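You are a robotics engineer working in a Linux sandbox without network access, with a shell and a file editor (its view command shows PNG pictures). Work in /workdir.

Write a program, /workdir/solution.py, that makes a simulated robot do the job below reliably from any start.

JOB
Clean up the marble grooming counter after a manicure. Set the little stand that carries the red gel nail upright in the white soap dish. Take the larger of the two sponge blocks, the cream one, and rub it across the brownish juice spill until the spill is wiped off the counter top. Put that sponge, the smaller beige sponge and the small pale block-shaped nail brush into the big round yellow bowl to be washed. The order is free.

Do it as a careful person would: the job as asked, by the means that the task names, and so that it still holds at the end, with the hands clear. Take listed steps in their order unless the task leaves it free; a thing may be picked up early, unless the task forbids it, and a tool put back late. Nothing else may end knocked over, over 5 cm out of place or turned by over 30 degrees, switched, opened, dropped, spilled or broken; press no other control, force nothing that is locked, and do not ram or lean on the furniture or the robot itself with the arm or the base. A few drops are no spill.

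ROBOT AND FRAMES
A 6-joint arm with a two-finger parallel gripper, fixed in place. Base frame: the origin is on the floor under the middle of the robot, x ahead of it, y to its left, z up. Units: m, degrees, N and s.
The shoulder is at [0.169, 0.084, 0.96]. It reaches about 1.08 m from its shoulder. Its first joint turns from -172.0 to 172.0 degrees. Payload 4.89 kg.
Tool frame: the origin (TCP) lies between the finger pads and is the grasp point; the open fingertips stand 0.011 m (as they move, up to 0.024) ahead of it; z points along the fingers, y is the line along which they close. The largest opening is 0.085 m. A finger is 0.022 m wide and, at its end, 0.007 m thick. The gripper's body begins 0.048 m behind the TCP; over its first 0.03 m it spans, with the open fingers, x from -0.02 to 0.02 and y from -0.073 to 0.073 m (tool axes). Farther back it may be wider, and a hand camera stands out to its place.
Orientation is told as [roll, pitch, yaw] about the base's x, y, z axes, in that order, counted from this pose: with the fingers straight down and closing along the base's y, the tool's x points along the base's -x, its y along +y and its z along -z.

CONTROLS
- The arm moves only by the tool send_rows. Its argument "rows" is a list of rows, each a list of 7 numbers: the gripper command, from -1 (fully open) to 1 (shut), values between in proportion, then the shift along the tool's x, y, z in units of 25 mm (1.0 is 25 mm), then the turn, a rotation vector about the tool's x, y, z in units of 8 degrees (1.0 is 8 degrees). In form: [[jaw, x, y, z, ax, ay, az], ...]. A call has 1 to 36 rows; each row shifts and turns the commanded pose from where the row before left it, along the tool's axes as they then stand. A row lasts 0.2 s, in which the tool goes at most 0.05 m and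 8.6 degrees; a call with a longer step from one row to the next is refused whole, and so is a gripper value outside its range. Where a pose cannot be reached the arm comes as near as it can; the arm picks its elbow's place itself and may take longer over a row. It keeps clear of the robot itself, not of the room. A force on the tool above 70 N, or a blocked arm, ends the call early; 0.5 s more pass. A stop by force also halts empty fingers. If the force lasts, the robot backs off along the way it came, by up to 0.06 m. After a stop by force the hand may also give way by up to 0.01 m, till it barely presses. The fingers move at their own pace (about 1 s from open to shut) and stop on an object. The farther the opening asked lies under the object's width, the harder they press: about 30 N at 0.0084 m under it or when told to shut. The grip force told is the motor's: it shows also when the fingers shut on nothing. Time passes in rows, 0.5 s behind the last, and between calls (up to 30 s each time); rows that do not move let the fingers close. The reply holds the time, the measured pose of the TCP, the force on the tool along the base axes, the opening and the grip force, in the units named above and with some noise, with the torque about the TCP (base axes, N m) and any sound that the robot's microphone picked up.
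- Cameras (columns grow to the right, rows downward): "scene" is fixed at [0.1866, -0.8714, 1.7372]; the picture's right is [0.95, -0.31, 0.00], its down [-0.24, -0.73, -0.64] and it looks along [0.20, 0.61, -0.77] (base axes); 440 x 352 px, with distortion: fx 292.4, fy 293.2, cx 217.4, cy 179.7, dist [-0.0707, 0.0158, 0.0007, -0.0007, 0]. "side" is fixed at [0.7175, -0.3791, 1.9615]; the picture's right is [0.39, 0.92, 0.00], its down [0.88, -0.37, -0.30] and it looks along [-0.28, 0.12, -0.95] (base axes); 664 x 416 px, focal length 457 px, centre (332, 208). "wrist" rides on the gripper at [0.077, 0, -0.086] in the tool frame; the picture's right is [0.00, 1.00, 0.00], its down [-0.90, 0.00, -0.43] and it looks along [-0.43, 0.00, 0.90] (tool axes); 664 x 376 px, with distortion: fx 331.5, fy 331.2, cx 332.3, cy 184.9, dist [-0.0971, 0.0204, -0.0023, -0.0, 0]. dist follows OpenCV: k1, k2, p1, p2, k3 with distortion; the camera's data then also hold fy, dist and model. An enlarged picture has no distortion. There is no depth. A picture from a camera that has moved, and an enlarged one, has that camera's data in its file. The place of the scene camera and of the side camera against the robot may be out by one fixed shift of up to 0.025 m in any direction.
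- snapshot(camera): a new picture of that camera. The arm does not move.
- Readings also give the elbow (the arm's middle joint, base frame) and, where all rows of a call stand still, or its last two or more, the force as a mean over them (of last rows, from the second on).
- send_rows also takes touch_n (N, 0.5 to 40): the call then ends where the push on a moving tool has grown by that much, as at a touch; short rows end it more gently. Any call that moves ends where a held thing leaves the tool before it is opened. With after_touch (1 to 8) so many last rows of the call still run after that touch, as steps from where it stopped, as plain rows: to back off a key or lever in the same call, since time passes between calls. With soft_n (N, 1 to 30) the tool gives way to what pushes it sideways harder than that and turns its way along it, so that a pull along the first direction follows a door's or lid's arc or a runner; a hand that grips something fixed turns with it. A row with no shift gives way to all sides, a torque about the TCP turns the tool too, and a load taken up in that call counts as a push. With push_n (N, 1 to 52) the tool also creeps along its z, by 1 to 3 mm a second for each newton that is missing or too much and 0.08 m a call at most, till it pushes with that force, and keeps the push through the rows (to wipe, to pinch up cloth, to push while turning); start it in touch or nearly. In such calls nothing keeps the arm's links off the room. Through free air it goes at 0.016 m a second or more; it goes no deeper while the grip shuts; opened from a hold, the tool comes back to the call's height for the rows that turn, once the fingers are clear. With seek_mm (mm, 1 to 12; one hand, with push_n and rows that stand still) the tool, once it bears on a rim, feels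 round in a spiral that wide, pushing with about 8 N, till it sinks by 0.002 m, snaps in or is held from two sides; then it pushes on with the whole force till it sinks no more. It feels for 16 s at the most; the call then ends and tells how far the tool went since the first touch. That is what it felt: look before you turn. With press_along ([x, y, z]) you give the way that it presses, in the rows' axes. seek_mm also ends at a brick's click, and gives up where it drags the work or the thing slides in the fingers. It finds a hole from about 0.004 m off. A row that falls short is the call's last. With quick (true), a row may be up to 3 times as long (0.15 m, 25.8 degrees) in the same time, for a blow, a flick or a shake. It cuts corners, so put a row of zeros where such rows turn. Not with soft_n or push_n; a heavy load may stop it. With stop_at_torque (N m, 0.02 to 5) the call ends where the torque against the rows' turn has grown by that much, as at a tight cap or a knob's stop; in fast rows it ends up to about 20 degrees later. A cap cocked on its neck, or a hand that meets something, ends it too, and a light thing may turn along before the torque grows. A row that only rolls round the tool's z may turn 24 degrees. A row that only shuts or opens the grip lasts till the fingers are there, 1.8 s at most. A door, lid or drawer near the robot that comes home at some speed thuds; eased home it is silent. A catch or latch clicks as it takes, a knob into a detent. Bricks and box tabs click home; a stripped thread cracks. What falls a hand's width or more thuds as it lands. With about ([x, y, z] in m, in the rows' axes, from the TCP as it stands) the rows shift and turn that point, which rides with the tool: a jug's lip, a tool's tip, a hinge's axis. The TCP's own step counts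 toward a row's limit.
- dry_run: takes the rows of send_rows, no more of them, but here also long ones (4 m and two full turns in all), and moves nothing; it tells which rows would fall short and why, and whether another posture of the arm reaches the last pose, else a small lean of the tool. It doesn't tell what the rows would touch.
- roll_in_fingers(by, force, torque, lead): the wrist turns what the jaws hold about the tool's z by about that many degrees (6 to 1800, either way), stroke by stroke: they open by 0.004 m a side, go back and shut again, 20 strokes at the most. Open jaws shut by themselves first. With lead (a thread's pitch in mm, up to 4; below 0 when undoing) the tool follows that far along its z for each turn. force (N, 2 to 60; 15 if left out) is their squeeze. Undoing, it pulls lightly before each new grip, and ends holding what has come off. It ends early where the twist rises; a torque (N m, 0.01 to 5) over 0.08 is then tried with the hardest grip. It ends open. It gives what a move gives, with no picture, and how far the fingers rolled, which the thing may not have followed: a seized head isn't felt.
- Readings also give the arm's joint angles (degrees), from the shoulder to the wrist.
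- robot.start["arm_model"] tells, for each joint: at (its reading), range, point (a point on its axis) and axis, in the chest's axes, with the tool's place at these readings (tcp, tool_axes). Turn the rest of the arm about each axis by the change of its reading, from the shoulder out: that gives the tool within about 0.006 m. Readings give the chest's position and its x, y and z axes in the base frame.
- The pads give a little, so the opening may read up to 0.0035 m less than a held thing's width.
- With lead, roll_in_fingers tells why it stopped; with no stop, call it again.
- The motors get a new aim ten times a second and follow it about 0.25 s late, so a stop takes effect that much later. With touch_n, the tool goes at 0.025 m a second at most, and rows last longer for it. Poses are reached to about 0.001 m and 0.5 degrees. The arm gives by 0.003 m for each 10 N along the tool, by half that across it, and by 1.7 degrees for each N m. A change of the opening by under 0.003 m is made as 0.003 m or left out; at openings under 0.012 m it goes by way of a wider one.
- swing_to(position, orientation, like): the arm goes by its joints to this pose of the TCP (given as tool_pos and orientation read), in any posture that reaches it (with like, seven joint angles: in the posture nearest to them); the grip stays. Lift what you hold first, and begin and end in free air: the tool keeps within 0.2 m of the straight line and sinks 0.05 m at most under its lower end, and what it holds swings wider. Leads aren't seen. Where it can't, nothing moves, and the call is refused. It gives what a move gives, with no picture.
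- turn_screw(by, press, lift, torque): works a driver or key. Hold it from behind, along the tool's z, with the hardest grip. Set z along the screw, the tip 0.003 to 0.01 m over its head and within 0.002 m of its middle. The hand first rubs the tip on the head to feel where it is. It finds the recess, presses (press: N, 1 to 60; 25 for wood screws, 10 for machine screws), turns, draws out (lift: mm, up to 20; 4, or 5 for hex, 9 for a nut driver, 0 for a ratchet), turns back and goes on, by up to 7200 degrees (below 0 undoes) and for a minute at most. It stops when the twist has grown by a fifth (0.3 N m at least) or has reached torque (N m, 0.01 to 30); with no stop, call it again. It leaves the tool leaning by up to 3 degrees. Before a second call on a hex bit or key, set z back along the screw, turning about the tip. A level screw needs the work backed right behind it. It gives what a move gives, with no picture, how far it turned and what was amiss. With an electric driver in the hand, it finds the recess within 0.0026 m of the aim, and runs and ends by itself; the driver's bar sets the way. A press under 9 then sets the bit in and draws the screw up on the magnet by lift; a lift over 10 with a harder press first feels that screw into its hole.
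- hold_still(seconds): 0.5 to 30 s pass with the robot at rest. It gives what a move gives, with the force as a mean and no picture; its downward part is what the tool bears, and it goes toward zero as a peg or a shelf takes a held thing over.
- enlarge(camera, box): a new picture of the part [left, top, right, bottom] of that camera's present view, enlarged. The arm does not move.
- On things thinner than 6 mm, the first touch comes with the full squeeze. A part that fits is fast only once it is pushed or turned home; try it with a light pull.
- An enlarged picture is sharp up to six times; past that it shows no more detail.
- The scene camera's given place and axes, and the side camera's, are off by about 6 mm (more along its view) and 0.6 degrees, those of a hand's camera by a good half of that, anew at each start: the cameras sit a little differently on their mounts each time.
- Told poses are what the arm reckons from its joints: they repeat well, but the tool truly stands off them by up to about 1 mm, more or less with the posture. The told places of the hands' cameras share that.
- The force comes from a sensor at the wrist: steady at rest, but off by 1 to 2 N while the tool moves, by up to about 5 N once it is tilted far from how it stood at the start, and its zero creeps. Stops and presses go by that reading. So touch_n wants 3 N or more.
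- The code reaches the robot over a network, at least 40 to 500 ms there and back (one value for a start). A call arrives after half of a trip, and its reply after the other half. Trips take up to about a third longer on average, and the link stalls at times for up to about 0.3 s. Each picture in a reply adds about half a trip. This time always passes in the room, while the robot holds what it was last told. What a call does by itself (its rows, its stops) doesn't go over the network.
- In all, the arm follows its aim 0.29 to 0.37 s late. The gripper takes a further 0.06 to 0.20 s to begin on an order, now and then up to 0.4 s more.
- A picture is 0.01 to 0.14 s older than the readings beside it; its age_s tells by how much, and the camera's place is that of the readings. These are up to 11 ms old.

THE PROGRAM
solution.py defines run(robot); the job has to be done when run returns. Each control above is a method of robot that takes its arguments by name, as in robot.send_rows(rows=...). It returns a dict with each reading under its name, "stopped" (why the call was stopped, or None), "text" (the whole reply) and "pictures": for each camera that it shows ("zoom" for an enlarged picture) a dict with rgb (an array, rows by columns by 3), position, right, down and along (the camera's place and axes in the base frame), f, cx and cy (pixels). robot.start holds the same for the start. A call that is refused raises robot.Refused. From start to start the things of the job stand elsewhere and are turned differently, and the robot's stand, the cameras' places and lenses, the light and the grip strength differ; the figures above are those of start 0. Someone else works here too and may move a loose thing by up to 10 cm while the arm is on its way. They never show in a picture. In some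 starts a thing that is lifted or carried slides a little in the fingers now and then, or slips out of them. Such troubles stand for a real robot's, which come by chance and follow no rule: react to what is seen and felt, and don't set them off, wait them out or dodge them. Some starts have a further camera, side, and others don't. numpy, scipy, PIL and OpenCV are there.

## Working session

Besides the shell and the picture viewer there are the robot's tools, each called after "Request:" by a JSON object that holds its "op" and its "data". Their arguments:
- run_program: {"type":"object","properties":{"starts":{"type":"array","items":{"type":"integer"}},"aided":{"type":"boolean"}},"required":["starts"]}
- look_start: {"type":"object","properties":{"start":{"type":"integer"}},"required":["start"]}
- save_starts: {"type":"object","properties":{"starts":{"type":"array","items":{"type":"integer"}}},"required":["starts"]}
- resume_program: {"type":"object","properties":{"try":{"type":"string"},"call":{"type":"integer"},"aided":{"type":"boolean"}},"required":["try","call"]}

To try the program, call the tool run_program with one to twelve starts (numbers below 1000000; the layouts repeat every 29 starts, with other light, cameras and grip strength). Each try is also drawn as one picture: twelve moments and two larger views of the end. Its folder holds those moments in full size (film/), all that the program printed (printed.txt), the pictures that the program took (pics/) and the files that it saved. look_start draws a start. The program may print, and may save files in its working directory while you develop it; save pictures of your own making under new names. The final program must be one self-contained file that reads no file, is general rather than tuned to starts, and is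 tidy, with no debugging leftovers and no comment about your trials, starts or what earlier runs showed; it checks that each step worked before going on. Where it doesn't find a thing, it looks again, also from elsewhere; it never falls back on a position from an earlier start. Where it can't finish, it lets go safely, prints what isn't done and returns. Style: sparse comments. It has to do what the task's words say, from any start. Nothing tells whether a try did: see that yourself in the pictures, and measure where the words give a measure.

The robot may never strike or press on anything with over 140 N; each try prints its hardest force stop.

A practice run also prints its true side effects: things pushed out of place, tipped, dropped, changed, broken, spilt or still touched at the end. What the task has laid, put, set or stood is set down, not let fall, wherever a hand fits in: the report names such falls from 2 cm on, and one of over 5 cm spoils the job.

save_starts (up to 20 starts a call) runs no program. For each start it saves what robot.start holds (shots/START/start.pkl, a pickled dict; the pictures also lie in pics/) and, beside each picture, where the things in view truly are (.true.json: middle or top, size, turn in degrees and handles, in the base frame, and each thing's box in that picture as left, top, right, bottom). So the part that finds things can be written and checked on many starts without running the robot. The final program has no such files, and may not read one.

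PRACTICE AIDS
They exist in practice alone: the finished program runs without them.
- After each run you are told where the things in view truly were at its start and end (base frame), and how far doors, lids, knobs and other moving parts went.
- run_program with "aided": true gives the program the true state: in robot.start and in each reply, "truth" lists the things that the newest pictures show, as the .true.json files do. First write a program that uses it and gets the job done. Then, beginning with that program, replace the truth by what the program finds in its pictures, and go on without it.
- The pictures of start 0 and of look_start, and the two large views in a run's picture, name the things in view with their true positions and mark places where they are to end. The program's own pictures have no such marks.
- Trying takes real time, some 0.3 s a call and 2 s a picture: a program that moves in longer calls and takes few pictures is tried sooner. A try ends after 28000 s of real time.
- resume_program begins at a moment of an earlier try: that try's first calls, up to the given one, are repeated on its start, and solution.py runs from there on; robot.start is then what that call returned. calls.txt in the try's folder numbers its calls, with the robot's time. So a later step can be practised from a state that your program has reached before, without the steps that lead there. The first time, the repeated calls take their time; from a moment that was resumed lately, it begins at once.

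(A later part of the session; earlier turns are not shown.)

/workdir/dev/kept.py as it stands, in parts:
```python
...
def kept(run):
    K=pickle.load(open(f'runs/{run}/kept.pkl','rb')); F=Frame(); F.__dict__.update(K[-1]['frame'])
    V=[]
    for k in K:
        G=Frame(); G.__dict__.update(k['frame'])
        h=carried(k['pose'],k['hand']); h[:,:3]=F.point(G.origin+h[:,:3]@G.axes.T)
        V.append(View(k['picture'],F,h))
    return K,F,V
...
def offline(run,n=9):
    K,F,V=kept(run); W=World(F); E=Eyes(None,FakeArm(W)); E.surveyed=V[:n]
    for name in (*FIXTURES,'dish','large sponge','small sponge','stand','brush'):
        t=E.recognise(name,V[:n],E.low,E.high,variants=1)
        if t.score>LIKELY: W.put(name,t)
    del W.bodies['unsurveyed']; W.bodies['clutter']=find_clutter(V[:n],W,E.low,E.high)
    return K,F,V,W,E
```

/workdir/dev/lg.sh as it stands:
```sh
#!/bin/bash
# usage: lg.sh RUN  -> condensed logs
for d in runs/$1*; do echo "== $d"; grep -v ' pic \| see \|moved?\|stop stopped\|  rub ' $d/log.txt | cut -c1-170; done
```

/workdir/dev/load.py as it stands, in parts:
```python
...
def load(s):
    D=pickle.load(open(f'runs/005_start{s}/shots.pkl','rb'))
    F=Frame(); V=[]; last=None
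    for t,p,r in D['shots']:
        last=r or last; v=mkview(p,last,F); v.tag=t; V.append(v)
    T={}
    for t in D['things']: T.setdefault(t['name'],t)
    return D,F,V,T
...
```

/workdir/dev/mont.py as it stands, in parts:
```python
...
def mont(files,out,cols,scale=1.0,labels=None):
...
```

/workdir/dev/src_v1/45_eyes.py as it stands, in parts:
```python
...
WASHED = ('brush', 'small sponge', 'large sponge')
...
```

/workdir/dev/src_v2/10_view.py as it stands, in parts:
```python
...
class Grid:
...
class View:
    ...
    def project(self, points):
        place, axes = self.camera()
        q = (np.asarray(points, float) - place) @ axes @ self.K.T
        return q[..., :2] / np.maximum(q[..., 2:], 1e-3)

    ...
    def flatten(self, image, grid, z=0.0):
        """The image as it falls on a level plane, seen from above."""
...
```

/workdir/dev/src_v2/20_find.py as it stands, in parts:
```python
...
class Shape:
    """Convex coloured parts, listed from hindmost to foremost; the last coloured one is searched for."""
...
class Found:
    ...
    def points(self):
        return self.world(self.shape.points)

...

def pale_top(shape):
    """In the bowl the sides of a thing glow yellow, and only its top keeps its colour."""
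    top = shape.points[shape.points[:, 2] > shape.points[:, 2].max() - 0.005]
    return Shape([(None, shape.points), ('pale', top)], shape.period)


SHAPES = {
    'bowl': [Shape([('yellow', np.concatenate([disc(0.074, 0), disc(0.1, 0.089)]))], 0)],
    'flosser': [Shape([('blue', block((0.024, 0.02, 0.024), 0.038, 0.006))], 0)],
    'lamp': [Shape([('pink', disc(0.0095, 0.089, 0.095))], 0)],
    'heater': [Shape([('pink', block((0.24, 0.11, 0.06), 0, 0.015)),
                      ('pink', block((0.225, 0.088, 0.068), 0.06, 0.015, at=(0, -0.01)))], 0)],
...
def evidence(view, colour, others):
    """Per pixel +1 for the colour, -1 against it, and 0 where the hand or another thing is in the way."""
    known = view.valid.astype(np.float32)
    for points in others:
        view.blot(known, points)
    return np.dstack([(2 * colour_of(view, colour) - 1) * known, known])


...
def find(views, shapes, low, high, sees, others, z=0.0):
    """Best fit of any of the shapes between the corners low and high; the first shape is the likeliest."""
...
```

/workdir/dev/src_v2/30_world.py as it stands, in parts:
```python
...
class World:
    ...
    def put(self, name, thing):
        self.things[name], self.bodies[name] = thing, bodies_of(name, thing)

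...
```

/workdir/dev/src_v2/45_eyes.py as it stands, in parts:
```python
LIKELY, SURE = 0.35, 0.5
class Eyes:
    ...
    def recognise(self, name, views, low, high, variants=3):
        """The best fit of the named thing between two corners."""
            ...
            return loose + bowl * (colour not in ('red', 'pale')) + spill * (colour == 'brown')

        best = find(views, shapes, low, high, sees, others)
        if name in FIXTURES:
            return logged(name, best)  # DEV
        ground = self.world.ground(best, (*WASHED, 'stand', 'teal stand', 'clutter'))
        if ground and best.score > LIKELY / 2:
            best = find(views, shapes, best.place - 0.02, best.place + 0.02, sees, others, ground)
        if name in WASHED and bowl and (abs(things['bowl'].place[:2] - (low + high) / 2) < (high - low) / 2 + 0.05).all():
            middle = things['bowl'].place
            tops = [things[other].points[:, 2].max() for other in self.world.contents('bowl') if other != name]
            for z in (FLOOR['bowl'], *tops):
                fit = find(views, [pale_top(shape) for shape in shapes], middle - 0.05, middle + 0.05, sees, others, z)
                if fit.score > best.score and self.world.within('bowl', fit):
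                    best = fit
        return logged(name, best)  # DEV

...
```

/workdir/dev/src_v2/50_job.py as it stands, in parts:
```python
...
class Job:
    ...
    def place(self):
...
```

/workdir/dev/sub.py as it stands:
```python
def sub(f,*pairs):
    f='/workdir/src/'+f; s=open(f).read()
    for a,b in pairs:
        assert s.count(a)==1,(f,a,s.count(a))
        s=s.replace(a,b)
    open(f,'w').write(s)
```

```bash
cd /workdir && dev/lg.sh 013 | cut -c1-150
```

```text
== runs/013_start1
   24 frame 44.6 [ 0.3394 -0.3395  0.8402] [-0.0066  0.0011 -0.0085 -0.0051  0.002   0.0044] 10
   45 frame 44.6 [ 0.3394 -0.3395  0.8401] [-0.0053 -0.0007 -0.0097 -0.0073  0.0001  0.0034] 14
   78 grasp brush [   0.1955   -0.034     0.0249 -183.        0.        0.    ] w 0.024 0.046 room 0.02531 0
   88 down True [-0.0003 -0.0005 -0.0028  0.1    -0.1     0.1   ] rise 0.0003778
   91 grip 0 24.9
   93 MISHAP brush the grip missed [   0.1954   -0.0332    0.026  -183.4       0.2      -0.2   ] 0.0456 0.1
   99 grasp brush [   0.1107   -0.0468    0.0249 -184.        0.        0.    ] w 0.024 0.046 room 0.03 0
  109 down True [-0.0002 -0.0002 -0.0028  0.1    -0.3     0.2   ] rise 0.0001697
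  112 grip 0.024 31.9
  120 DROPPED brush [   0.0417   -0.1503    0.0751 -234.1      -0.1     -59.8   ]
  120 MISHAP brush dropped on purpose [   0.0417   -0.1503    0.0751 -234.1      -0.1     -59.8   ] 0.085 0.1
  129 grasp brush [  0.0173  -0.1495   0.0249 -99.       0.       0.    ] w 0.024 0.046 room 0.03 0
  137 MISHAP brush it lies elsewhere [  0.0179  -0.1482   0.0941 -99.3     -0.3      0.    ] 0.0464 0.1
  142 grasp brush [   0.06     -0.1058    0.0249 -213.        0.        0.    ] w 0.024 0.046 room 0.03 0
  148 MISHAP brush it lies elsewhere [   0.0595   -0.1062    0.0953 -212.7      -0.3       0.2   ] 0.0464 0.1
  153 grasp brush [  0.0183  -0.1475   0.0265 -92.     -10.       0.    ] w 0.024 0.046 room 0.03 0.12
  160 MISHAP brush it lies elsewhere [  0.019   -0.1353   0.0959 -91.9     -9.9      0.3   ] 0.0464 0.1
  165 grasp brush [   0.1899   -0.1259    0.0221 -155.        0.        0.    ] w 0.05 0.072 room 0.002527 1.598
  169 MISHAP brush it lies elsewhere [   0.1902   -0.1257    0.093  -154.8       0.2      -0.1   ] 0.0724 0
  178 grasp brush [  0.0194  -0.1515   0.0265 -94.      10.       0.    ] w 0.024 0.046 room 0.03 0.12
  186 MISHAP brush it lies elsewhere [  0.0184  -0.1645   0.0956 -94.1      9.7      0.1   ] 0.0464 0
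  190 grasp brush [  0.0602  -0.1058   0.0249 -33.       0.       0.    ] w 0.024 0.046 room 0.03 0
  195 MISHAP brush it lies elsewhere [  0.0606  -0.1056   0.0951 -32.9     -0.2     -0.1   ] 0.0464 0
  200 grasp brush [   0.0134   -0.1468    0.0258 -271.        5.        0.    ] w 0.024 0.046 room 0.03 0.06
  211 MISHAP brush it lies elsewhere [   0.0137   -0.1405    0.0955 -270.8       5.2       0.1   ] 0.0464 0.1
  217 grasp brush [   0.0086   -0.1139    0.0249 -132.        0.        0.    ] w 0.024 0.046 room 0.03 0
  221 MISHAP brush it lies elsewhere [   0.0092   -0.1142    0.0948 -131.8       0.1       0.1   ] 0.0464 0
  227 grasp small sponge [   0.2012   -0.1193    0.0328 -160.        0.        0.    ] w 0.02583 0.063 room 0.02643 0
  237 down False [ 0.     -0.0004 -0.001  -0.1     0.4     0.2   ] rise 0
  238 grip 0.0256 4.7
  249 DROPPED small sponge [  0.003   -0.2313   0.0747 -19.5      0.     -60.    ]
  249 MISHAP small sponge dropped on purpose [  0.003   -0.2313   0.0747 -19.5      0.     -60.    ] 0.085 0
  257 grasp small sponge [ -0.0054  -0.2528   0.0337 -28.      -5.       0.    ] w 0.02583 0.063 room 0.01351 0.09417
  268 down False [-0.0006 -0.0001 -0.001   0.2     0.2     0.3   ] rise 0
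  269 grip 0.0256 4.2
  288 set small sponge bowl True [  0.5863  -0.139    0.0381 -30.      -4.8      0.    ] [ 0.0015  0.0008 -0.0028  0.2     0.     -0.2   ]
  305 grasp stand [   0.1925   -0.21      0.0352 -189.        0.        0.    ] w 0.0132 0.0352 room 0.03 0
  319 down False [ 0.0001 -0.0002 -0.0009 -0.1     0.2    -0.2   ] rise 0
  321 grip 0.0128 31.6
  333 DROPPED stand [  0.142   -0.1297   0.0752 -20.9      0.1    -60.1   ]
  333 MISHAP stand dropped on purpose [  0.142   -0.1297   0.0752 -20.9      0.1    -60.1   ] 0.085 0
  340 grasp stand [   0.1364   -0.1122    0.0352 -211.        0.        0.    ] w 0.0132 0.0352 room 0.03 0
  357 down False [-0.0008 -0.0005 -0.0003  0.2    -0.4     0.    ] rise 0
  358 grip 0.0124 31.8
  370 set stand dish True [  -0.1328   -0.0816    0.0399 -207.       -0.4       0.    ] [-0.0006  0.0003  0.0008 -0.2     0.     -0.1   ]
  394 grasp large sponge [-0.0466 -0.4212  0.0317 -5.      0.      0.    ] w 0.03843 0.083 room 0.01281 0.08358
  415 down False [-0.0003 -0.0004  0.001  -0.      0.2     0.4   ] rise 0
  417 grip 0.038 6.1
  420 MISHAP large sponge there is no room to wipe [-0.0463 -0.4213  0.0997 -5.     -0.2     0.    ] 0.0376 5.1
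  420 MISHAP large sponge there is no room to wipe [-0.0463 -0.4213  0.0997 -5.     -0.2     0.    ] 0.0376 5.1
  420 MISHAP large sponge there is no room to wipe [-0.0463 -0.4213  0.0997 -5.     -0.2     0.    ] 0.0376 5.1
  420 MISHAP large sponge there is no room to wipe [-0.0463 -0.4213  0.0997 -5.     -0.2     0.    ] 0.0376 5.1
  420 MISHAP large sponge there is no room to wipe [-0.0463 -0.4213  0.0997 -5.     -0.2     0.    ] 0.0376 5.1
  420 MISHAP large sponge there is no room to wipe [-0.0463 -0.4213  0.0997 -5.     -0.2     0.    ] 0.0376 5.1
  440 set large sponge bowl True [ 0.5327 -0.1192  0.0417 60.      0.2     9.1   ] [ 0.0008 -0.0001 -0.0027 -0.1     0.2    -0.    ]
  471 grasp brush [   0.0298   -0.1417    0.0249 -249.        0.        0.    ] w 0.024 0.046 room 0.03 0
  475 MISHAP brush it lies elsewhere [   0.0302   -0.1423    0.0948 -249.        0.4      -0.2   ] 0.0456 0.1
  480 grasp brush [   0.05     -0.131     0.0249 -247.        0.        0.    ] w 0.024 0.046 room 0.03 0
  484 MISHAP brush it lies elsewhere [   0.0499   -0.1309    0.0943 -247.2      -0.2      -0.1   ] 0.0456 0.1
  489 grasp brush [   0.0412   -0.1588    0.0249 -149.        0.        0.    ] w 0.024 0.046 room 0.03 0
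  494 MISHAP brush it lies elsewhere [   0.041    -0.1587    0.0946 -149.        0.3       0.    ] 0.0456 0
  500 grasp brush [ 0.0403 -0.1562  0.0249 29.      0.      0.    ] w 0.024 0.046 room 0.03 0
  505 MISHAP brush it lies elsewhere [ 0.0403 -0.1561  0.0952 29.     -0.2     0.2   ] 0.0456 0.1
  511 grasp brush [   0.0422   -0.155     0.0265 -146.      -10.        0.    ] w 0.024 0.046 room 0.03 0.12
  516 MISHAP brush it lies elsewhere [   0.0522   -0.1486    0.096  -145.8      -9.8       0.    ] 0.0456 0
  522 grasp brush [   0.0267   -0.1588    0.0249 -182.        0.        0.    ] w 0.024 0.046 room 0.03 0
  528 MISHAP brush it lies elsewhere [   0.027    -0.1595    0.0952 -182.2      -0.2      -0.1   ] 0.0456 0.1
  536 grasp brush [   0.0542   -0.1248    0.0249 -259.        0.        0.    ] w 0.024 0.046 room 0.03 0
  542 MISHAP brush it lies elsewhere [   0.0543   -0.1243    0.0949 -259.1      -0.2       0.1   ] 0.0456 0.1
  547 grasp brush [  0.0382  -0.1598   0.0265  29.     -10.       0.    ] w 0.024 0.046 room 0.03 0.12
  558 MISHAP brush it lies elsewhere [  0.0277  -0.1657   0.095   28.9    -10.       0.2   ] 0.0456 0.2
  564 grasp brush [   0.038    -0.1583    0.0265 -147.       10.        0.    ] w 0.024 0.046 room 0.03 0.12
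  569 MISHAP brush it lies elsewhere [   0.027    -0.1646    0.0955 -147.       10.2      -0.1   ] 0.0456 0.1
  575 grasp brush [ 0.0416 -0.1541  0.0265 26.     10.      0.    ] w 0.024 0.046 room 0.03 0.12
  580 MISHAP brush it lies elsewhere [ 0.0525 -0.1489  0.0957 26.1    10.     -0.    ] 0.0456 0
== runs/013_start2
   38 frame 45 [ 0.3734 -0.3734  0.8418] [-0.0025  0.0044  0.0014  0.0069  0.0005  0.0022] 10
   65 frame 45 [ 0.3734 -0.3734  0.8415] [-0.0025  0.0044  0.0014  0.0073  0.0009  0.0023] 14
  100 grasp brush [  0.0719  -0.2223   0.0258 -30.      -5.       0.    ] w 0.024 0.046 room 0.01477 0.06
  118 down True [-0.0004  0.0001 -0.0045  0.3     0.1     0.3   ] rise -0.001392
  122 grip 0.024 27.4
  129 MISHAP brush it slipped out of the fingers [ -0.0194  -0.1729   0.0748 -99.      -3.4     21.5   ] 0 21.8
  137 grasp brush [  -0.0015   -0.1673    0.0249 -130.        0.        0.    ] w 0.024 0.046 room 0.03 0
  150 down True [ 0.0003 -0.001  -0.0032 -0.1    -0.2     0.1   ] rise -0.0001018
  153 grip 0.024 26.9
  172 set brush bowl True [   0.4473   -0.1675    0.0296 -120.       -0.3       4.55  ] [ 0.0011 -0.0005  0.0006  0.      0.1     0.05  ]
  193 grasp small sponge [   0.0997   -0.1218    0.0328 -160.        0.        0.    ] w 0.02583 0.063 room 0.03 0
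  206 down False [-0.0008 -0.0003 -0.0006  0.2     0.2    -0.3   ] rise 0
  207 grip 0.0264 4.2
  217 DROPPED small sponge [   0.0602   -0.1307    0.0752 -106.4      -0.4     -60.    ]
  217 MISHAP small sponge dropped on purpose [   0.0602   -0.1307    0.0752 -106.4      -0.4     -60.    ] 0.085 0
  226 grasp small sponge [   0.0379   -0.1238    0.0328 -114.        0.        0.    ] w 0.02583 0.063 room 0.03 0
  240 down False [-0.0004 -0.0004  0.0006  0.3    -0.3    -0.4   ] rise 0
  241 grip 0.026 4
  260 set small sponge bowl True [   0.4199   -0.1502    0.0386 -120.       -0.3      -3.5   ] [ 0.0007 -0.0008 -0.0017  0.2     0.1     0.    ]
  279 grasp stand [   0.5325   -0.0261    0.0372 -104.      -15.        0.    ] w 0.0132 0.0352 room 0.01868 0.18
  279 grasp stand [   0.5325   -0.0261    0.0372 -104.      -15.        0.    ] w 0.0132 0.0352 room 0.01868 0.18
  295 down False [ 0.0004  0.0001 -0.0012  0.      0.     -0.1   ] rise 0
  297 grip 0.0128 27.2
  309 DROPPED stand [  0.0401  -0.1909   0.0732 -55.4     -0.1    -59.8   ]
  309 MISHAP stand dropped on purpose [  0.0401  -0.1909   0.0732 -55.4     -0.1    -59.8   ] 0.085 0.2
  318 grasp stand [  0.0275  -0.1953   0.0352 -95.       0.       0.    ] w 0.0132 0.0352 room 0.03 0
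  333 down False [0.     0.0002 0.0009 0.1    0.     0.    ] rise 0
  335 grip 0.0128 27.2
  348 set stand dish True [ -0.2309  -0.0819   0.0411 -90.       0.       0.    ] [ 0.      0.0005  0.001   0.1    -0.1     0.    ]
  378 grasp large sponge [-0.1499 -0.4194  0.0342 -5.      0.     -8.    ] w 0.03843 0.083 room 0.01516 0.32
  401 down False [ 0.0002 -0.      0.0003 -0.2    -0.1    -0.1   ] rise 0
  404 grip 0.0384 6.1
  417 wipe True [-0.0962 -0.1675  0.0361 -5.2    -0.1    -8.3   ] [ 0.0001  0.0006  0.0022 -0.2     0.2    -0.2   ] 9
  440 left 0 unseen 2
  443 left 0 unseen 0
  461 set large sponge bowl True [  0.4605  -0.1123   0.0465 -30.      -0.1     11.2   ] [-0.0003 -0.001  -0.0031  0.1    -0.1    -0.2   ]
== runs/013_start7
   29 frame 45 [ 0.3365 -0.3367  0.8406] [ 0.0004  0.0024 -0.0042 -0.0008 -0.0026  0.008 ] 10
   52 frame 45 [ 0.3365 -0.3367  0.8406] [ 0.0001  0.0026 -0.0042 -0.0007 -0.0022  0.008 ] 14
   86 grasp brush [   0.142    -0.0725    0.0249 -253.        0.        0.    ] w 0.024 0.046 room 0.03 0
   96 down True [-0.0001 -0.0003 -0.0042  0.1     0.2    -0.1   ] rise -0.001029
  100 grip 0.0241 36.5
  114 DROPPED brush [  0.0602  -0.1904   0.0751  -6.5      0.1    -60.1   ]
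  114 MISHAP brush dropped on purpose [  0.0602  -0.1904   0.0751  -6.5      0.1    -60.1   ] 0.085 0.1
  122 grasp brush [ 0.0569 -0.2144  0.0258  7.     -5.      0.    ] w 0.024 0.046 room 0.01612 0.06
  133 down True [ 0.0009 -0.0002 -0.0033 -0.2    -0.      0.1   ] rise -0.0001294
  136 grip 0.0241 37
  154 set brush bowl True [ 0.581  -0.1505  0.0319  0.      0.     -4.55  ] [-0.0003 -0.0014  0.0057 -0.      0.      0.15  ]
  172 grasp small sponge [   0.2002   -0.1228    0.0328 -160.        0.        0.    ] w 0.02583 0.063 room 0.02348 0
  185 down False [ 0.0002  0.0002 -0.0007 -0.2     0.     -0.1   ] rise 0
  187 grip 0.0261 4.2
  199 DROPPED small sponge [  0.0611  -0.1702   0.0753   9.8     -0.1    -60.1   ]
  199 MISHAP small sponge dropped on purpose [  0.0611  -0.1702   0.0753   9.8     -0.1    -60.1   ] 0.085 0.1
  208 grasp small sponge [   0.0622   -0.1913    0.0328 -177.        0.        0.    ] w 0.02583 0.063 room 0.02702 0
  224 down False [ 0.0002  0.     -0.001   0.1     0.2    -0.2   ] rise 0
  226 grip 0.0257 4.3
  244 set small sponge bowl True [   0.5786   -0.1171    0.0374 -180.       -0.1      -3.5   ] [-0.0003  0.0002 -0.0024  0.2     0.2     0.2   ]
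  264 grasp stand [   0.205    -0.2075    0.0352 -211.        0.        0.    ] w 0.0132 0.0352 room 0.03 0
  276 down False [-0.0003 -0.0007 -0.0003 -0.2    -0.     -0.1   ] rise 0
  278 grip 0.0129 36.7
  293 DROPPED stand [  0.1407  -0.1704   0.0743  47.8      0.1    -60.1   ]
  293 MISHAP stand dropped on purpose [  0.1407  -0.1704   0.0743  47.8      0.1    -60.1   ] 0.085 0.1
  302 grasp stand [   0.1522   -0.1801    0.0352 -123.        0.        0.    ] w 0.0132 0.0352 room 0.03 0
  318 down False [-0.0005 -0.0003  0.0002  0.      0.      0.    ] rise 0
  319 grip 0.0125 36.9
  330 set stand dish True [  -0.1316   -0.0833    0.0405 -117.        0.        0.    ] [ 0.0005 -0.0009  0.0126  0.     -0.3     0.3   ]
  358 grasp large sponge [-0.0493 -0.4229  0.0317 -5.      0.      0.    ] w 0.03843 0.083 room 0.01107 0.205
  379 down False [-0.0001 -0.0002 -0.0003 -0.     -0.2     0.3   ] rise 0
  381 grip 0.0383 6.3
  392 wipe True [ 0.0036 -0.1732  0.0335 -5.     -0.2     0.1   ] [ 0.0001 -0.0007  0.0008 -0.2     0.1     0.    ] 9
  413 left 0 unseen 0
  415 left 0 unseen 0
  430 set large sponge bowl True [  0.5243  -0.1333   0.0416 -90.      -0.2    -11.2   ] [ 0.0012  0.0004 -0.0013  0.3    -0.2    -0.    ]
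```

View /workdir/runs/013_start1/film.png

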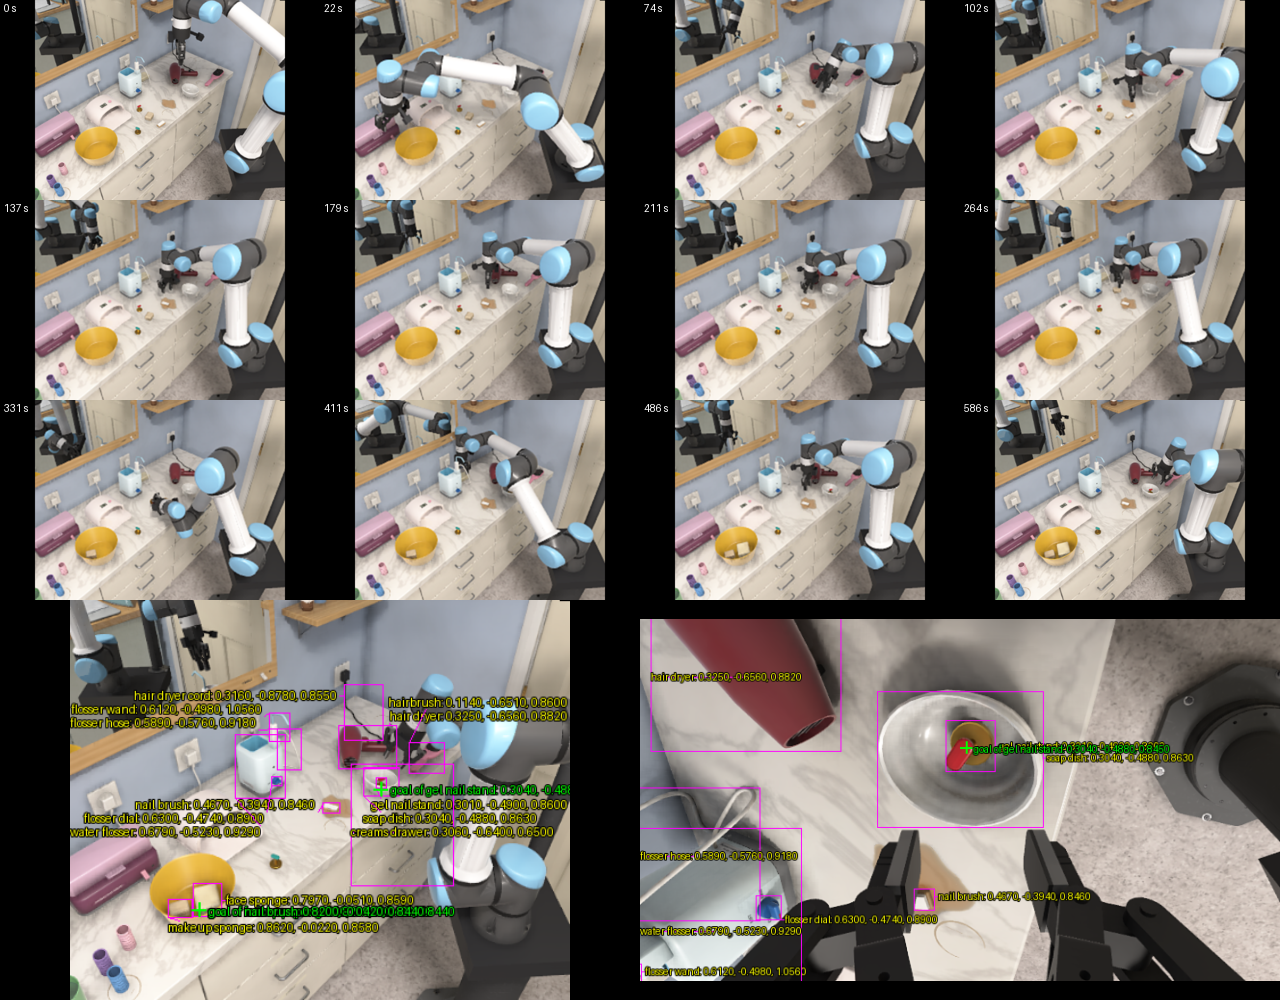

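```bash
cd /workdir && ls runs/013_start1 runs/013_start1/film | head -40; grep -il floss shots/*/pics/*.true.json | head -3; python - <<'E'
import json,glob
names={}
for f in glob.glob('shots/*/pics/*.true.json'):
    d=json.load(open(f))
    d=d if isinstance(d,list) else d.get('things',d)
    for t in d:
        names.setdefault(t['name'] if isinstance(t,dict) else t,0); names[t['name'] if isinstance(t,dict) else t]+=1
print(names)
E
grep -n ' pic \| see ' runs/013_start1/log.txt | sed -n 1,70p | cut -c1-110; cat dev/kept.py
```

```text
runs/013_start1:
calls.txt
film
film.png
kept.pkl
log.txt
pics
printed.txt
solution.py

runs/013_start1/film:
00_0s.png
01_22s.png
02_74s.png
03_102s.png
04_137s.png
05_179s.png
06_211s.png
07_264s.png
08_331s.png
09_411s.png
10_486s.png
11_586s.png
shots/1/pics/000_scene.true.json
shots/1/pics/000_side.true.json
shots/1/pics/000_wrist.true.json
{'gel nail stand': 78, 'soap dish': 75, 'face sponge': 60, 'spinbowl': 60, 'makeup sponge': 60, 'nail brush': 60, 'flosser wand': 33, 'flosser dial': 12, 'flosser hose': 6, 'water flosser': 9, 'nail lamp button': 12, 'drip bowl': 3, 'nail lamp': 6, 'demister switch': 3}
1:    4 pic 0 [ -0.06  -0.18   0.31 -64.9  -14.8    0.1 ]
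2:    6 pic 1 [ -0.2   -0.15   0.4  -65.   -15.    -0.  ]
3:    8 pic 2 [ -0.3   -0.13   0.33 -64.9   -0.3    0.1 ]
4:   11 pic 3 [ -0.11  -0.03   0.31 -65.   -14.8   -0.3 ]
5:   14 pic 4 [   0.19   -0.17    0.31 -105.    -14.9     0.2 ]
6:   17 pic 5 [   0.34   -0.05    0.31 -105.    -15.1     0.2 ]
7:   19 pic 6 [   0.5    -0.13    0.4  -104.9   -14.8    -0.3 ]
8:   21 pic 7 [  0.64  -0.11   0.31 -85.   -15.3   -0.1 ]
9:   24 pic 8 [   0.61   -0.07    0.31 -145.    -15.     -0.3 ]
11:   24   see 8 bowl 0 0.94 [ 0.55 -0.13  0.  ] 0
12:   24   see 8 flosser 0 0.73 [ 0.112 -0.304  0.   ] 0
13:   24   see 8 lamp 0 0.79 [ 0.322 -0.31   0.   ] 0
14:   24   see 8 heater 0 0.90 [ 0.653 -0.349  0.   ] 0
15:   24   see 8 teal stand 0 0.69 [ 0.32 -0.09  0.  ] 107
16:   38 pic 9 [   0.15   -0.04    0.17 -144.6   -14.9     0.1 ]
17:   41 pic 10 [   0.11   -0.07    0.17 -204.5     0.2     0.1 ]
18:   43 pic 11 [   0.07   -0.11    0.16 -224.6    -0.3   -19.9 ]
19:   45 pic 12 [   0.01   -0.06    0.14 -224.6    30.4   -19.9 ]
21:   45   see 12 bowl 0 0.94 [ 0.551 -0.13   0.   ] 0
22:   45   see 12 flosser 0 0.71 [ 0.112 -0.304  0.   ] 0
23:   45   see 12 lamp 0 0.79 [ 0.322 -0.31   0.   ] 0
24:   45   see 12 heater 0 0.90 [ 0.654 -0.349  0.   ] 0
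25:   45   see 12 teal stand 0 0.69 [ 0.321 -0.089  0.   ] 106
26:   45   see 12 dish p 0.75 [-0.132 -0.081  0.   ] 93
27:   45   see 12 large sponge 0 0.89 [-0.048 -0.421  0.   ] -5
28:   45   see 12 small sponge 0 0.87 [ 0.201 -0.12   0.   ] 21
29:   45   see 12 stand 0 0.67 [ 0.192 -0.211  0.   ] 175
30:   45   see 12 brush 0 0.78 [ 0.195 -0.035  0.   ] -3
31:   45   see 12 spill p 1.00 [ 0.031 -0.119  0.   ] 0
32:   76 pic 13 [   0.11   -0.02    0.12 -224.7    29.8   -20.  ]
33:   76   see 13 brush 0 0.89 [ 0.195 -0.034  0.   ] -3
34:   78 pic 14 [   0.16   -0.06    0.14 -224.6    -0.1   -20.1 ]
35:   78   see 14 brush 0 0.88 [ 0.196 -0.034  0.   ] -3
37:   83 pic 15 [   0.2    -0.03    0.1  -182.9     0.2    -0.1 ]
38:   83   see 15 brush 0 0.90 [ 0.194 -0.034  0.   ] -4
44:   96 pic 16 [   0.19   -0.03    0.15 -183.4     0.      0.1 ]
45:   96   see 16 brush 0 0.85 [ 0.11  -0.047  0.   ] -3
46:   99 pic 17 [   0.1    -0.04    0.15 -223.2    -0.1    -0.1 ]
47:   99   see 17 brush 0 0.86 [ 0.111 -0.047  0.   ] -4
49:  104 pic 18 [   0.11   -0.05    0.09 -184.4     0.     -0.1 ]
50:  104   see 18 brush 0 0.91 [ 0.111 -0.046  0.   ] -4
57:  125 pic 19 [   0.05   -0.14    0.15 -234.2     0.1    -0.3 ]
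58:  125   see 19 brush 2 0.53 [ 0.069 -0.136  0.   ] 65
59:  129 pic 20 [   0.03   -0.13    0.15 -274.1    -0.2   -19.9 ]
60:  129   see 20 brush 1 0.56 [ 0.017 -0.149  0.   ] 81
62:  137 pic 21 [  0.02  -0.15   0.09 -99.3   -0.3    0.  ]
63:  137   see 21 brush 1 0.46 [ 0.028 -0.156  0.   ] -6
66:  139 pic 22 [  0.02  -0.16   0.15 -99.4    0.1    0.3 ]
67:  139   see 22 brush 1 0.44 [ 0.061 -0.107  0.   ] 140
68:  142 pic 23 [  0.07  -0.08   0.15 -99.4  -14.9   -0.1 ]
69:  142   see 23 brush 1 0.62 [ 0.06  -0.106  0.   ] 147
71:  148 pic 24 [   0.06   -0.11    0.1  -212.7    -0.3     0.2 ]
72:  148   see 24 brush 0 0.71 [ 0.056 -0.127  0.   ] 107
75:  150 pic 25 [   0.05   -0.1     0.15 -212.7     0.4     0.  ]
76:  150   see 25 brush 0 0.52 [ 0.057 -0.127  0.   ] 107
77:  153 pic 26 [   0.01   -0.15    0.14 -233.1    -0.4   -19.8 ]
78:  153   see 26 brush 1 0.59 [ 0.018 -0.15   0.   ] 88
80:  160 pic 27 [  0.02  -0.14   0.1  -91.9   -9.9    0.3 ]
81:  160   see 27 brush 1 0.47 [ 0.027 -0.154  0.   ] -4
84:  162 pic 28 [  0.02  -0.16   0.15 -92.    -0.1   -0.1 ]
85:  162   see 28 brush 0 0.47 [ 0.076 -0.119  0.   ] 103
86:  165 pic 29 [   0.07   -0.12    0.15 -132.     -0.1     0.  ]
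87:  165   see 29 brush 1 0.64 [ 0.19  -0.126  0.   ] 115
89:  169 pic 30 [   0.19   -0.13    0.09 -154.8     0.2    -0.1 ]
90:  169   see 30 brush 0 -1.00 [0. 0. 0.] 0
93:  172 pic 31 [   0.19   -0.13    0.25 -154.7     0.2     0.1 ]
94:  172   see 31 brush 0 0.56 [ 0.054 -0.127  0.   ] 115
95:  175 pic 32 [   0.05   -0.13    0.15 -154.7     0.2     0.1 ]
96:  175   see 32 brush 0 0.59 [ 0.028 -0.137  0.   ] 109
97:  178 pic 33 [   0.02   -0.13    0.15 -234.8    -0.4     0.2 ]
exec(open('dev/load.py').read())
def kept(run):
    K=pickle.load(open(f'runs/{run}/kept.pkl','rb')); F=Frame(); F.__dict__.update(K[-1]['frame'])
    V=[]
    for k in K:
        G=Frame(); G.__dict__.update(k['frame'])
        h=carried(k['pose'],k['hand']); h[:,:3]=F.point(G.origin+h[:,:3]@G.axes.T)
        V.append(View(k['picture'],F,h))
    return K,F,V
def show(V,idx,cols=3,scale=.7,out='dev/m1.png'):
    mont([(V[i].rgb[...,::-1]*(0.6+0.4*V[i].valid[...,None])).astype(np.uint8) for i in idx],out,cols,scale,list(idx))
if __name__=='__main__' and len(sys.argv)>2 and sys.argv[0].endswith('kept.py'):
    K,F,V=kept(sys.argv[1]); show(V,[int(a) for a in sys.argv[2:]])
class FakeArm:
    def __init__(s,W): s.world=W; s.frame=W.frame; s.load=None
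def offline(run,n=9):
    K,F,V=kept(run); W=World(F); E=Eyes(None,FakeArm(W)); E.surveyed=V[:n]
    for name in (*FIXTURES,'dish','large sponge','small sponge','stand','brush'):
        t=E.recognise(name,V[:n],E.low,E.high,variants=1)
        if t.score>LIKELY: W.put(name,t)
    del W.bodies['unsurveyed']; W.bodies['clutter']=find_clutter(V[:n],W,E.low,E.high)
    return K,F,V,W,E
```

```bash
cd /workdir && python dev/kept.py 013_start1 9 12 16 19 20 21 22 24 29 && grep -rl flosspick runs/*/printed.txt runs/*/calls.txt 2>/dev/null | head
```

```text
(no output)
```

View /workdir/dev/m1.png

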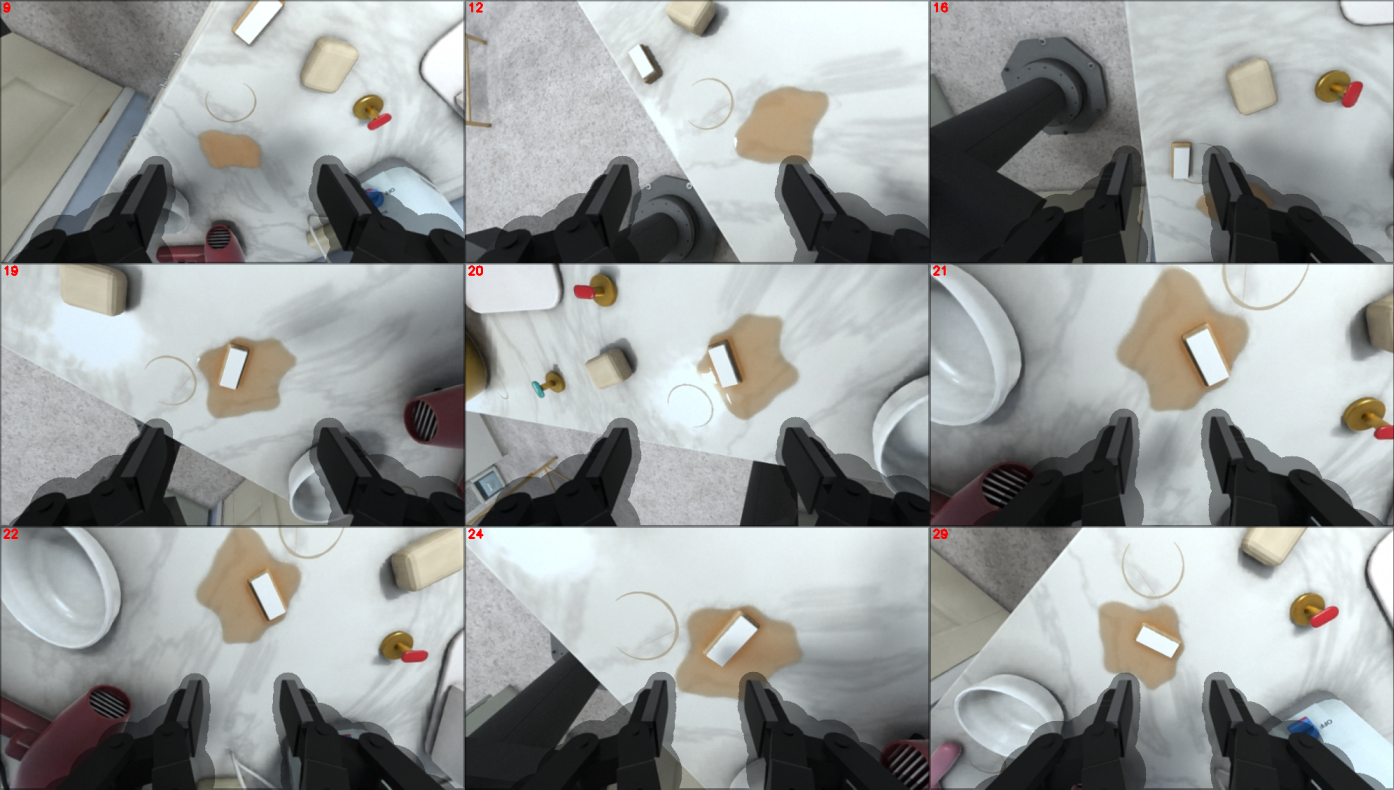

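```bash
cd /workdir && cat > dev/t1.py <<'E'
exec(open('dev/kept.py').read().replace("__main__","x"))
K,F,V=kept('013_start1')
g=Grid((-0.07,-0.22),(0.15,0.0),0.001)
idx=[0,1,2,3,4,5,9,10,11,12,13,14,19,20,21,29,33,60]
mont([V[i].flatten(V[i].rgb,g)[...,::-1].copy() for i in idx],'dev/m1.png',6,1,[f"{i} t={K[i]['state']['t']:.0f}" for i in idx])
E
python dev/t1.py
```

```text
(no output)
```

View /workdir/dev/m1.png

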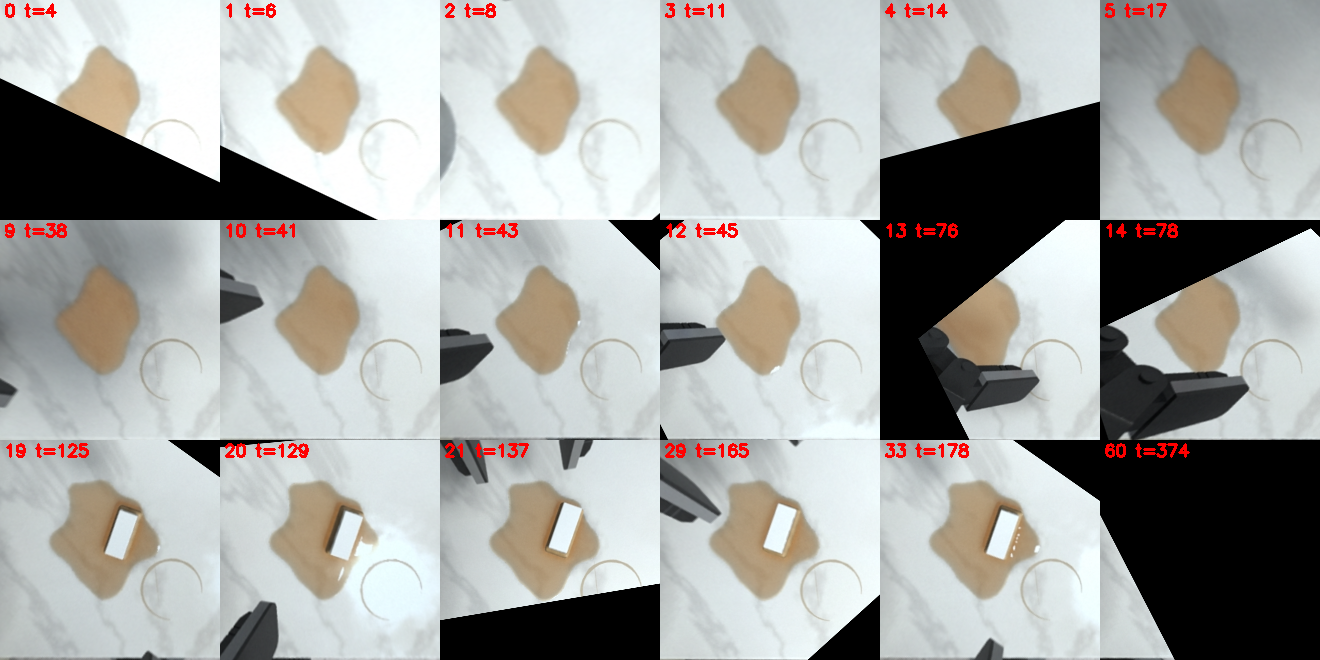

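```bash
cd /workdir && grep -n "" runs/013_start7/calls.txt | sed -n 165,200p | cut -c1-220; python - <<'E'
exec(open('dev/kept.py').read().replace("__main__","x"))
K,F,V=kept('013_start7')
print([(i,round(k['state']['t'])) for i,k in enumerate(K) if 300<k['state']['t']<345])
E
```

```text
165:165 305.1 s dry_run
166:166 311.5 s send_rows
167:167 311.7 s dry_run
168:168 311.9 s snapshot
169:169 313.8 s send_rows
170:170 317.7 s send_rows
171:171 319.3 s send_rows
172:172 321.9 s send_rows
173:173 322.1 s dry_run
174:174 325.2 s send_rows
175:175 325.3 s dry_run
176:176 325.4 s snapshot
177:177 330.2 s send_rows
178:178 331.7 s send_rows
179:179 334.3 s send_rows
180:180 334.6 s dry_run
181:181 335.8 s send_rows
182:182 336.0 s snapshot
183:183 337.3 s dry_run
184:184 339.9 s send_rows
185:185 340.0 s snapshot
186:186 343.1 s dry_run
187:187 345.3 s send_rows
188:188 345.4 s snapshot
189:189 345.8 s dry_run
190:190 349.4 s send_rows
191:191 349.5 s snapshot
192:192 349.9 s dry_run
193:193 352.7 s send_rows
194:194 352.9 s snapshot
195:195 353.8 s dry_run
196:196 358.1 s send_rows
197:197 358.3 s snapshot
198:198 361.5 s send_rows
199:199 362.1 s dry_run
200:200 370.1 s send_rows
[(35, 302), (36, 312), (37, 325), (38, 336), (39, 340)]
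```

```bash
cd /workdir && python dev/kept.py 013_start7 36 37 38
```

```text
(no output)
```

View /workdir/dev/m1.png

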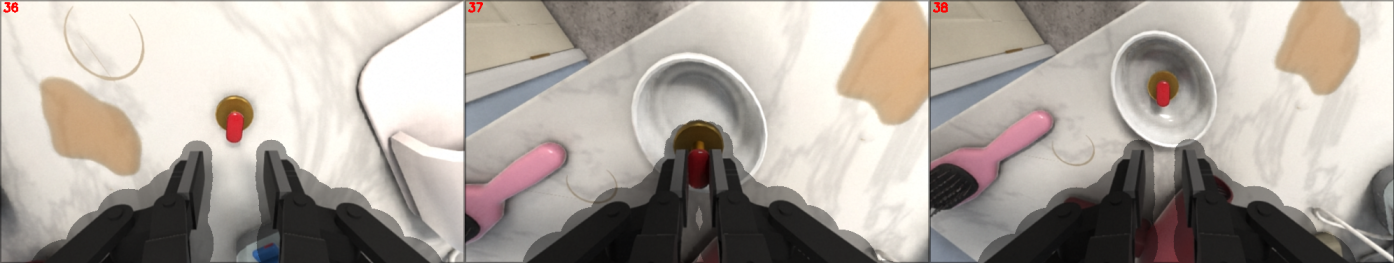

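```bash
cd /workdir && cat dev/sub.py && python - <<'E'
exec(open('dev/sub.py').read())
sub('20_find.py',
("""def pale_top(shape):
    \"\"\"In the bowl the sides of a thing glow yellow, and only its top keeps its colour.\"\"\"
    top = shape.points[shape.points[:, 2] > shape.points[:, 2].max() - 0.005]
    return Shape([(None, shape.points), ('pale', top)], shape.period)
""","""def only_top(shape, colour):
    \"\"\"The shape as it shows where its sides blend in: in the bowl's yellow glow, or on the spill.\"\"\"
    top = shape.points[shape.points[:, 2] > shape.points[:, 2].max() - 0.005]
    return Shape([(None, shape.points), (colour, top)], shape.period)
"""))
sub('45_eyes.py',
("[pale_top(shape) for shape in shapes]","[only_top(shape, 'pale') for shape in shapes]"),
("""        if name in WASHED and bowl and""","""        if name == 'brush' and spill:
            corners = np.maximum(low, spill[0].min(0)[:2]), np.minimum(high, spill[0].max(0)[:2])
            if (corners[0] < corners[1]).all():
                fit = find(views, [only_top(shapes[0], 'marble')], *corners, sees, others)
                log('  on spill', fit.score, fit.place, fit.yaw)  # DEV
                best = max(best, fit, key=lambda fit: fit.score)
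        if name in WASHED and bowl and"""))
E
cat > dev/t1.py <<'E'
exec(open('dev/kept.py').read().replace("__main__","x"))
import time
K,F,V,W,E=offline('013_start1',13)
W.put('spill',E.recognise('spill',V[:13],E.low,E.high))
def log(*a): print(*a)
for idx in ([13],[16],[18],[19],[19,20],[21],[22],[22,23],[24],[25],[25,26],[27],[28,29],[31],[32,33]):
    t=time.time()
    f=E.recognise('brush',[V[i] for i in idx],np.array([-0.07,-0.25]),np.array([0.17,0.0])); print(idx,round(f.score,2),f.place.round(3),f.yaw,round(time.time()-t,2))
E
python dev/t1.py
```

```text
def sub(f,*pairs):
    f='/workdir/src/'+f; s=open(f).read()
    for a,b in pairs:
        assert s.count(a)==1,(f,a,s.count(a))
        s=s.replace(a,b)
    open(f,'w').write(s)
  on spill 0.4527641534805298 [ 0.0683 -0.0897  0.    ] 108.0
[13] 0.89 [ 0.195 -0.034  0.   ] -3.0 0.21
  on spill 0.3697568476200104 [ 0.0058 -0.0777  0.    ] -3.0
[16] 0.86 [ 0.11  -0.047  0.   ] -4.0 0.52
  on spill 0.34999462962150574 [ 0.0238 -0.1822  0.    ] 53.0
[18] 0.91 [ 0.111 -0.047  0.   ] -4.0 0.67
  on spill 0.9213263988494873 [ 0.0538 -0.1302  0.    ] 108.0
[19] 0.92 [ 0.054 -0.13   0.   ] 108.0 0.47
  on spill 0.8293722867965698 [ 0.0528 -0.1302  0.    ] 110.0
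[19, 20] 0.83 [ 0.053 -0.13   0.   ] 110.0 0.94
  on spill 0.8328160643577576 [ 0.0523 -0.1277  0.    ] 109.0
[21] 0.83 [ 0.052 -0.128  0.   ] 109.0 0.43
  on spill 0.860776424407959 [ 0.0523 -0.1282  0.    ] 108.0
[22] 0.86 [ 0.052 -0.128  0.   ] 108.0 0.38
  on spill 0.8084319829940796 [ 0.0523 -0.1277  0.    ] 108.0
[22, 23] 0.81 [ 0.052 -0.128  0.   ] 108.0 0.91
  on spill 0.9307966828346252 [ 0.0543 -0.1292  0.    ] 110.0
[24] 0.93 [ 0.054 -0.129  0.   ] 110.0 0.55
  on spill 0.9269118309020996 [ 0.0538 -0.1292  0.    ] 108.0
[25] 0.93 [ 0.054 -0.129  0.   ] 108.0 0.41
  on spill 0.8578721880912781 [ 0.0533 -0.1297  0.    ] 108.0
[25, 26] 0.86 [ 0.053 -0.13   0.   ] 108.0 0.94
  on spill 0.7673067450523376 [ 0.0518 -0.1262  0.    ] 109.0
[27] 0.77 [ 0.052 -0.126  0.   ] 109.0 0.5
  on spill 0.8593953847885132 [ 0.0528 -0.1282  0.    ] 109.0
[28, 29] 0.86 [ 0.053 -0.128  0.   ] 109.0 0.79
  on spill 0.8450336456298828 [ 0.0533 -0.1287  0.    ] 108.0
[31] 0.85 [ 0.053 -0.129  0.   ] 108.0 0.56
  on spill 0.898521900177002 [ 0.0533 -0.1292  0.    ] 108.0
[32, 33] 0.9 [ 0.053 -0.129  0.   ] 108.0 0.82
```

```bash
cd /workdir && python - <<'E'
exec(open('dev/sub.py').read())
sub('45_eyes.py',
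("""                log('  on spill', fit.score, fit.place, fit.yaw)  # DEV
                best = max(best, fit, key=lambda fit: fit.score)
""","""                if fit.score > max(best.score, SURE + 0.1):
                    best = fit
"""))
E
cat > dev/t1.py <<'E'
exec(open('dev/kept.py').read().replace("__main__","x"))
K,F,V,W,E=offline('013_start1',13)
W.put('spill',E.recognise('spill',V[:13],E.low,E.high))
ims=[]
for i in (28,29):
    ev=evidence(V[i],'brown',[W.things[n].points for n in ('small sponge','spill','stand')])
    im=V[i].rgb[...,::-1].copy(); 
    f=Found(SHAPES['brush'][1],[0.19,-0.126,0],115,0)
    for p in V[i].project(f.points): cv2.circle(im,(int(p[0]),int(p[1])),1,(0,0,255),-1)
    ims+= [im, np.dstack([(127+127*ev[...,0].clip(-1,1)).astype(np.uint8)]*3)]
mont(ims,'dev/m1.png',2,.8)
E
python dev/t1.py
```

```text
(no output)
```

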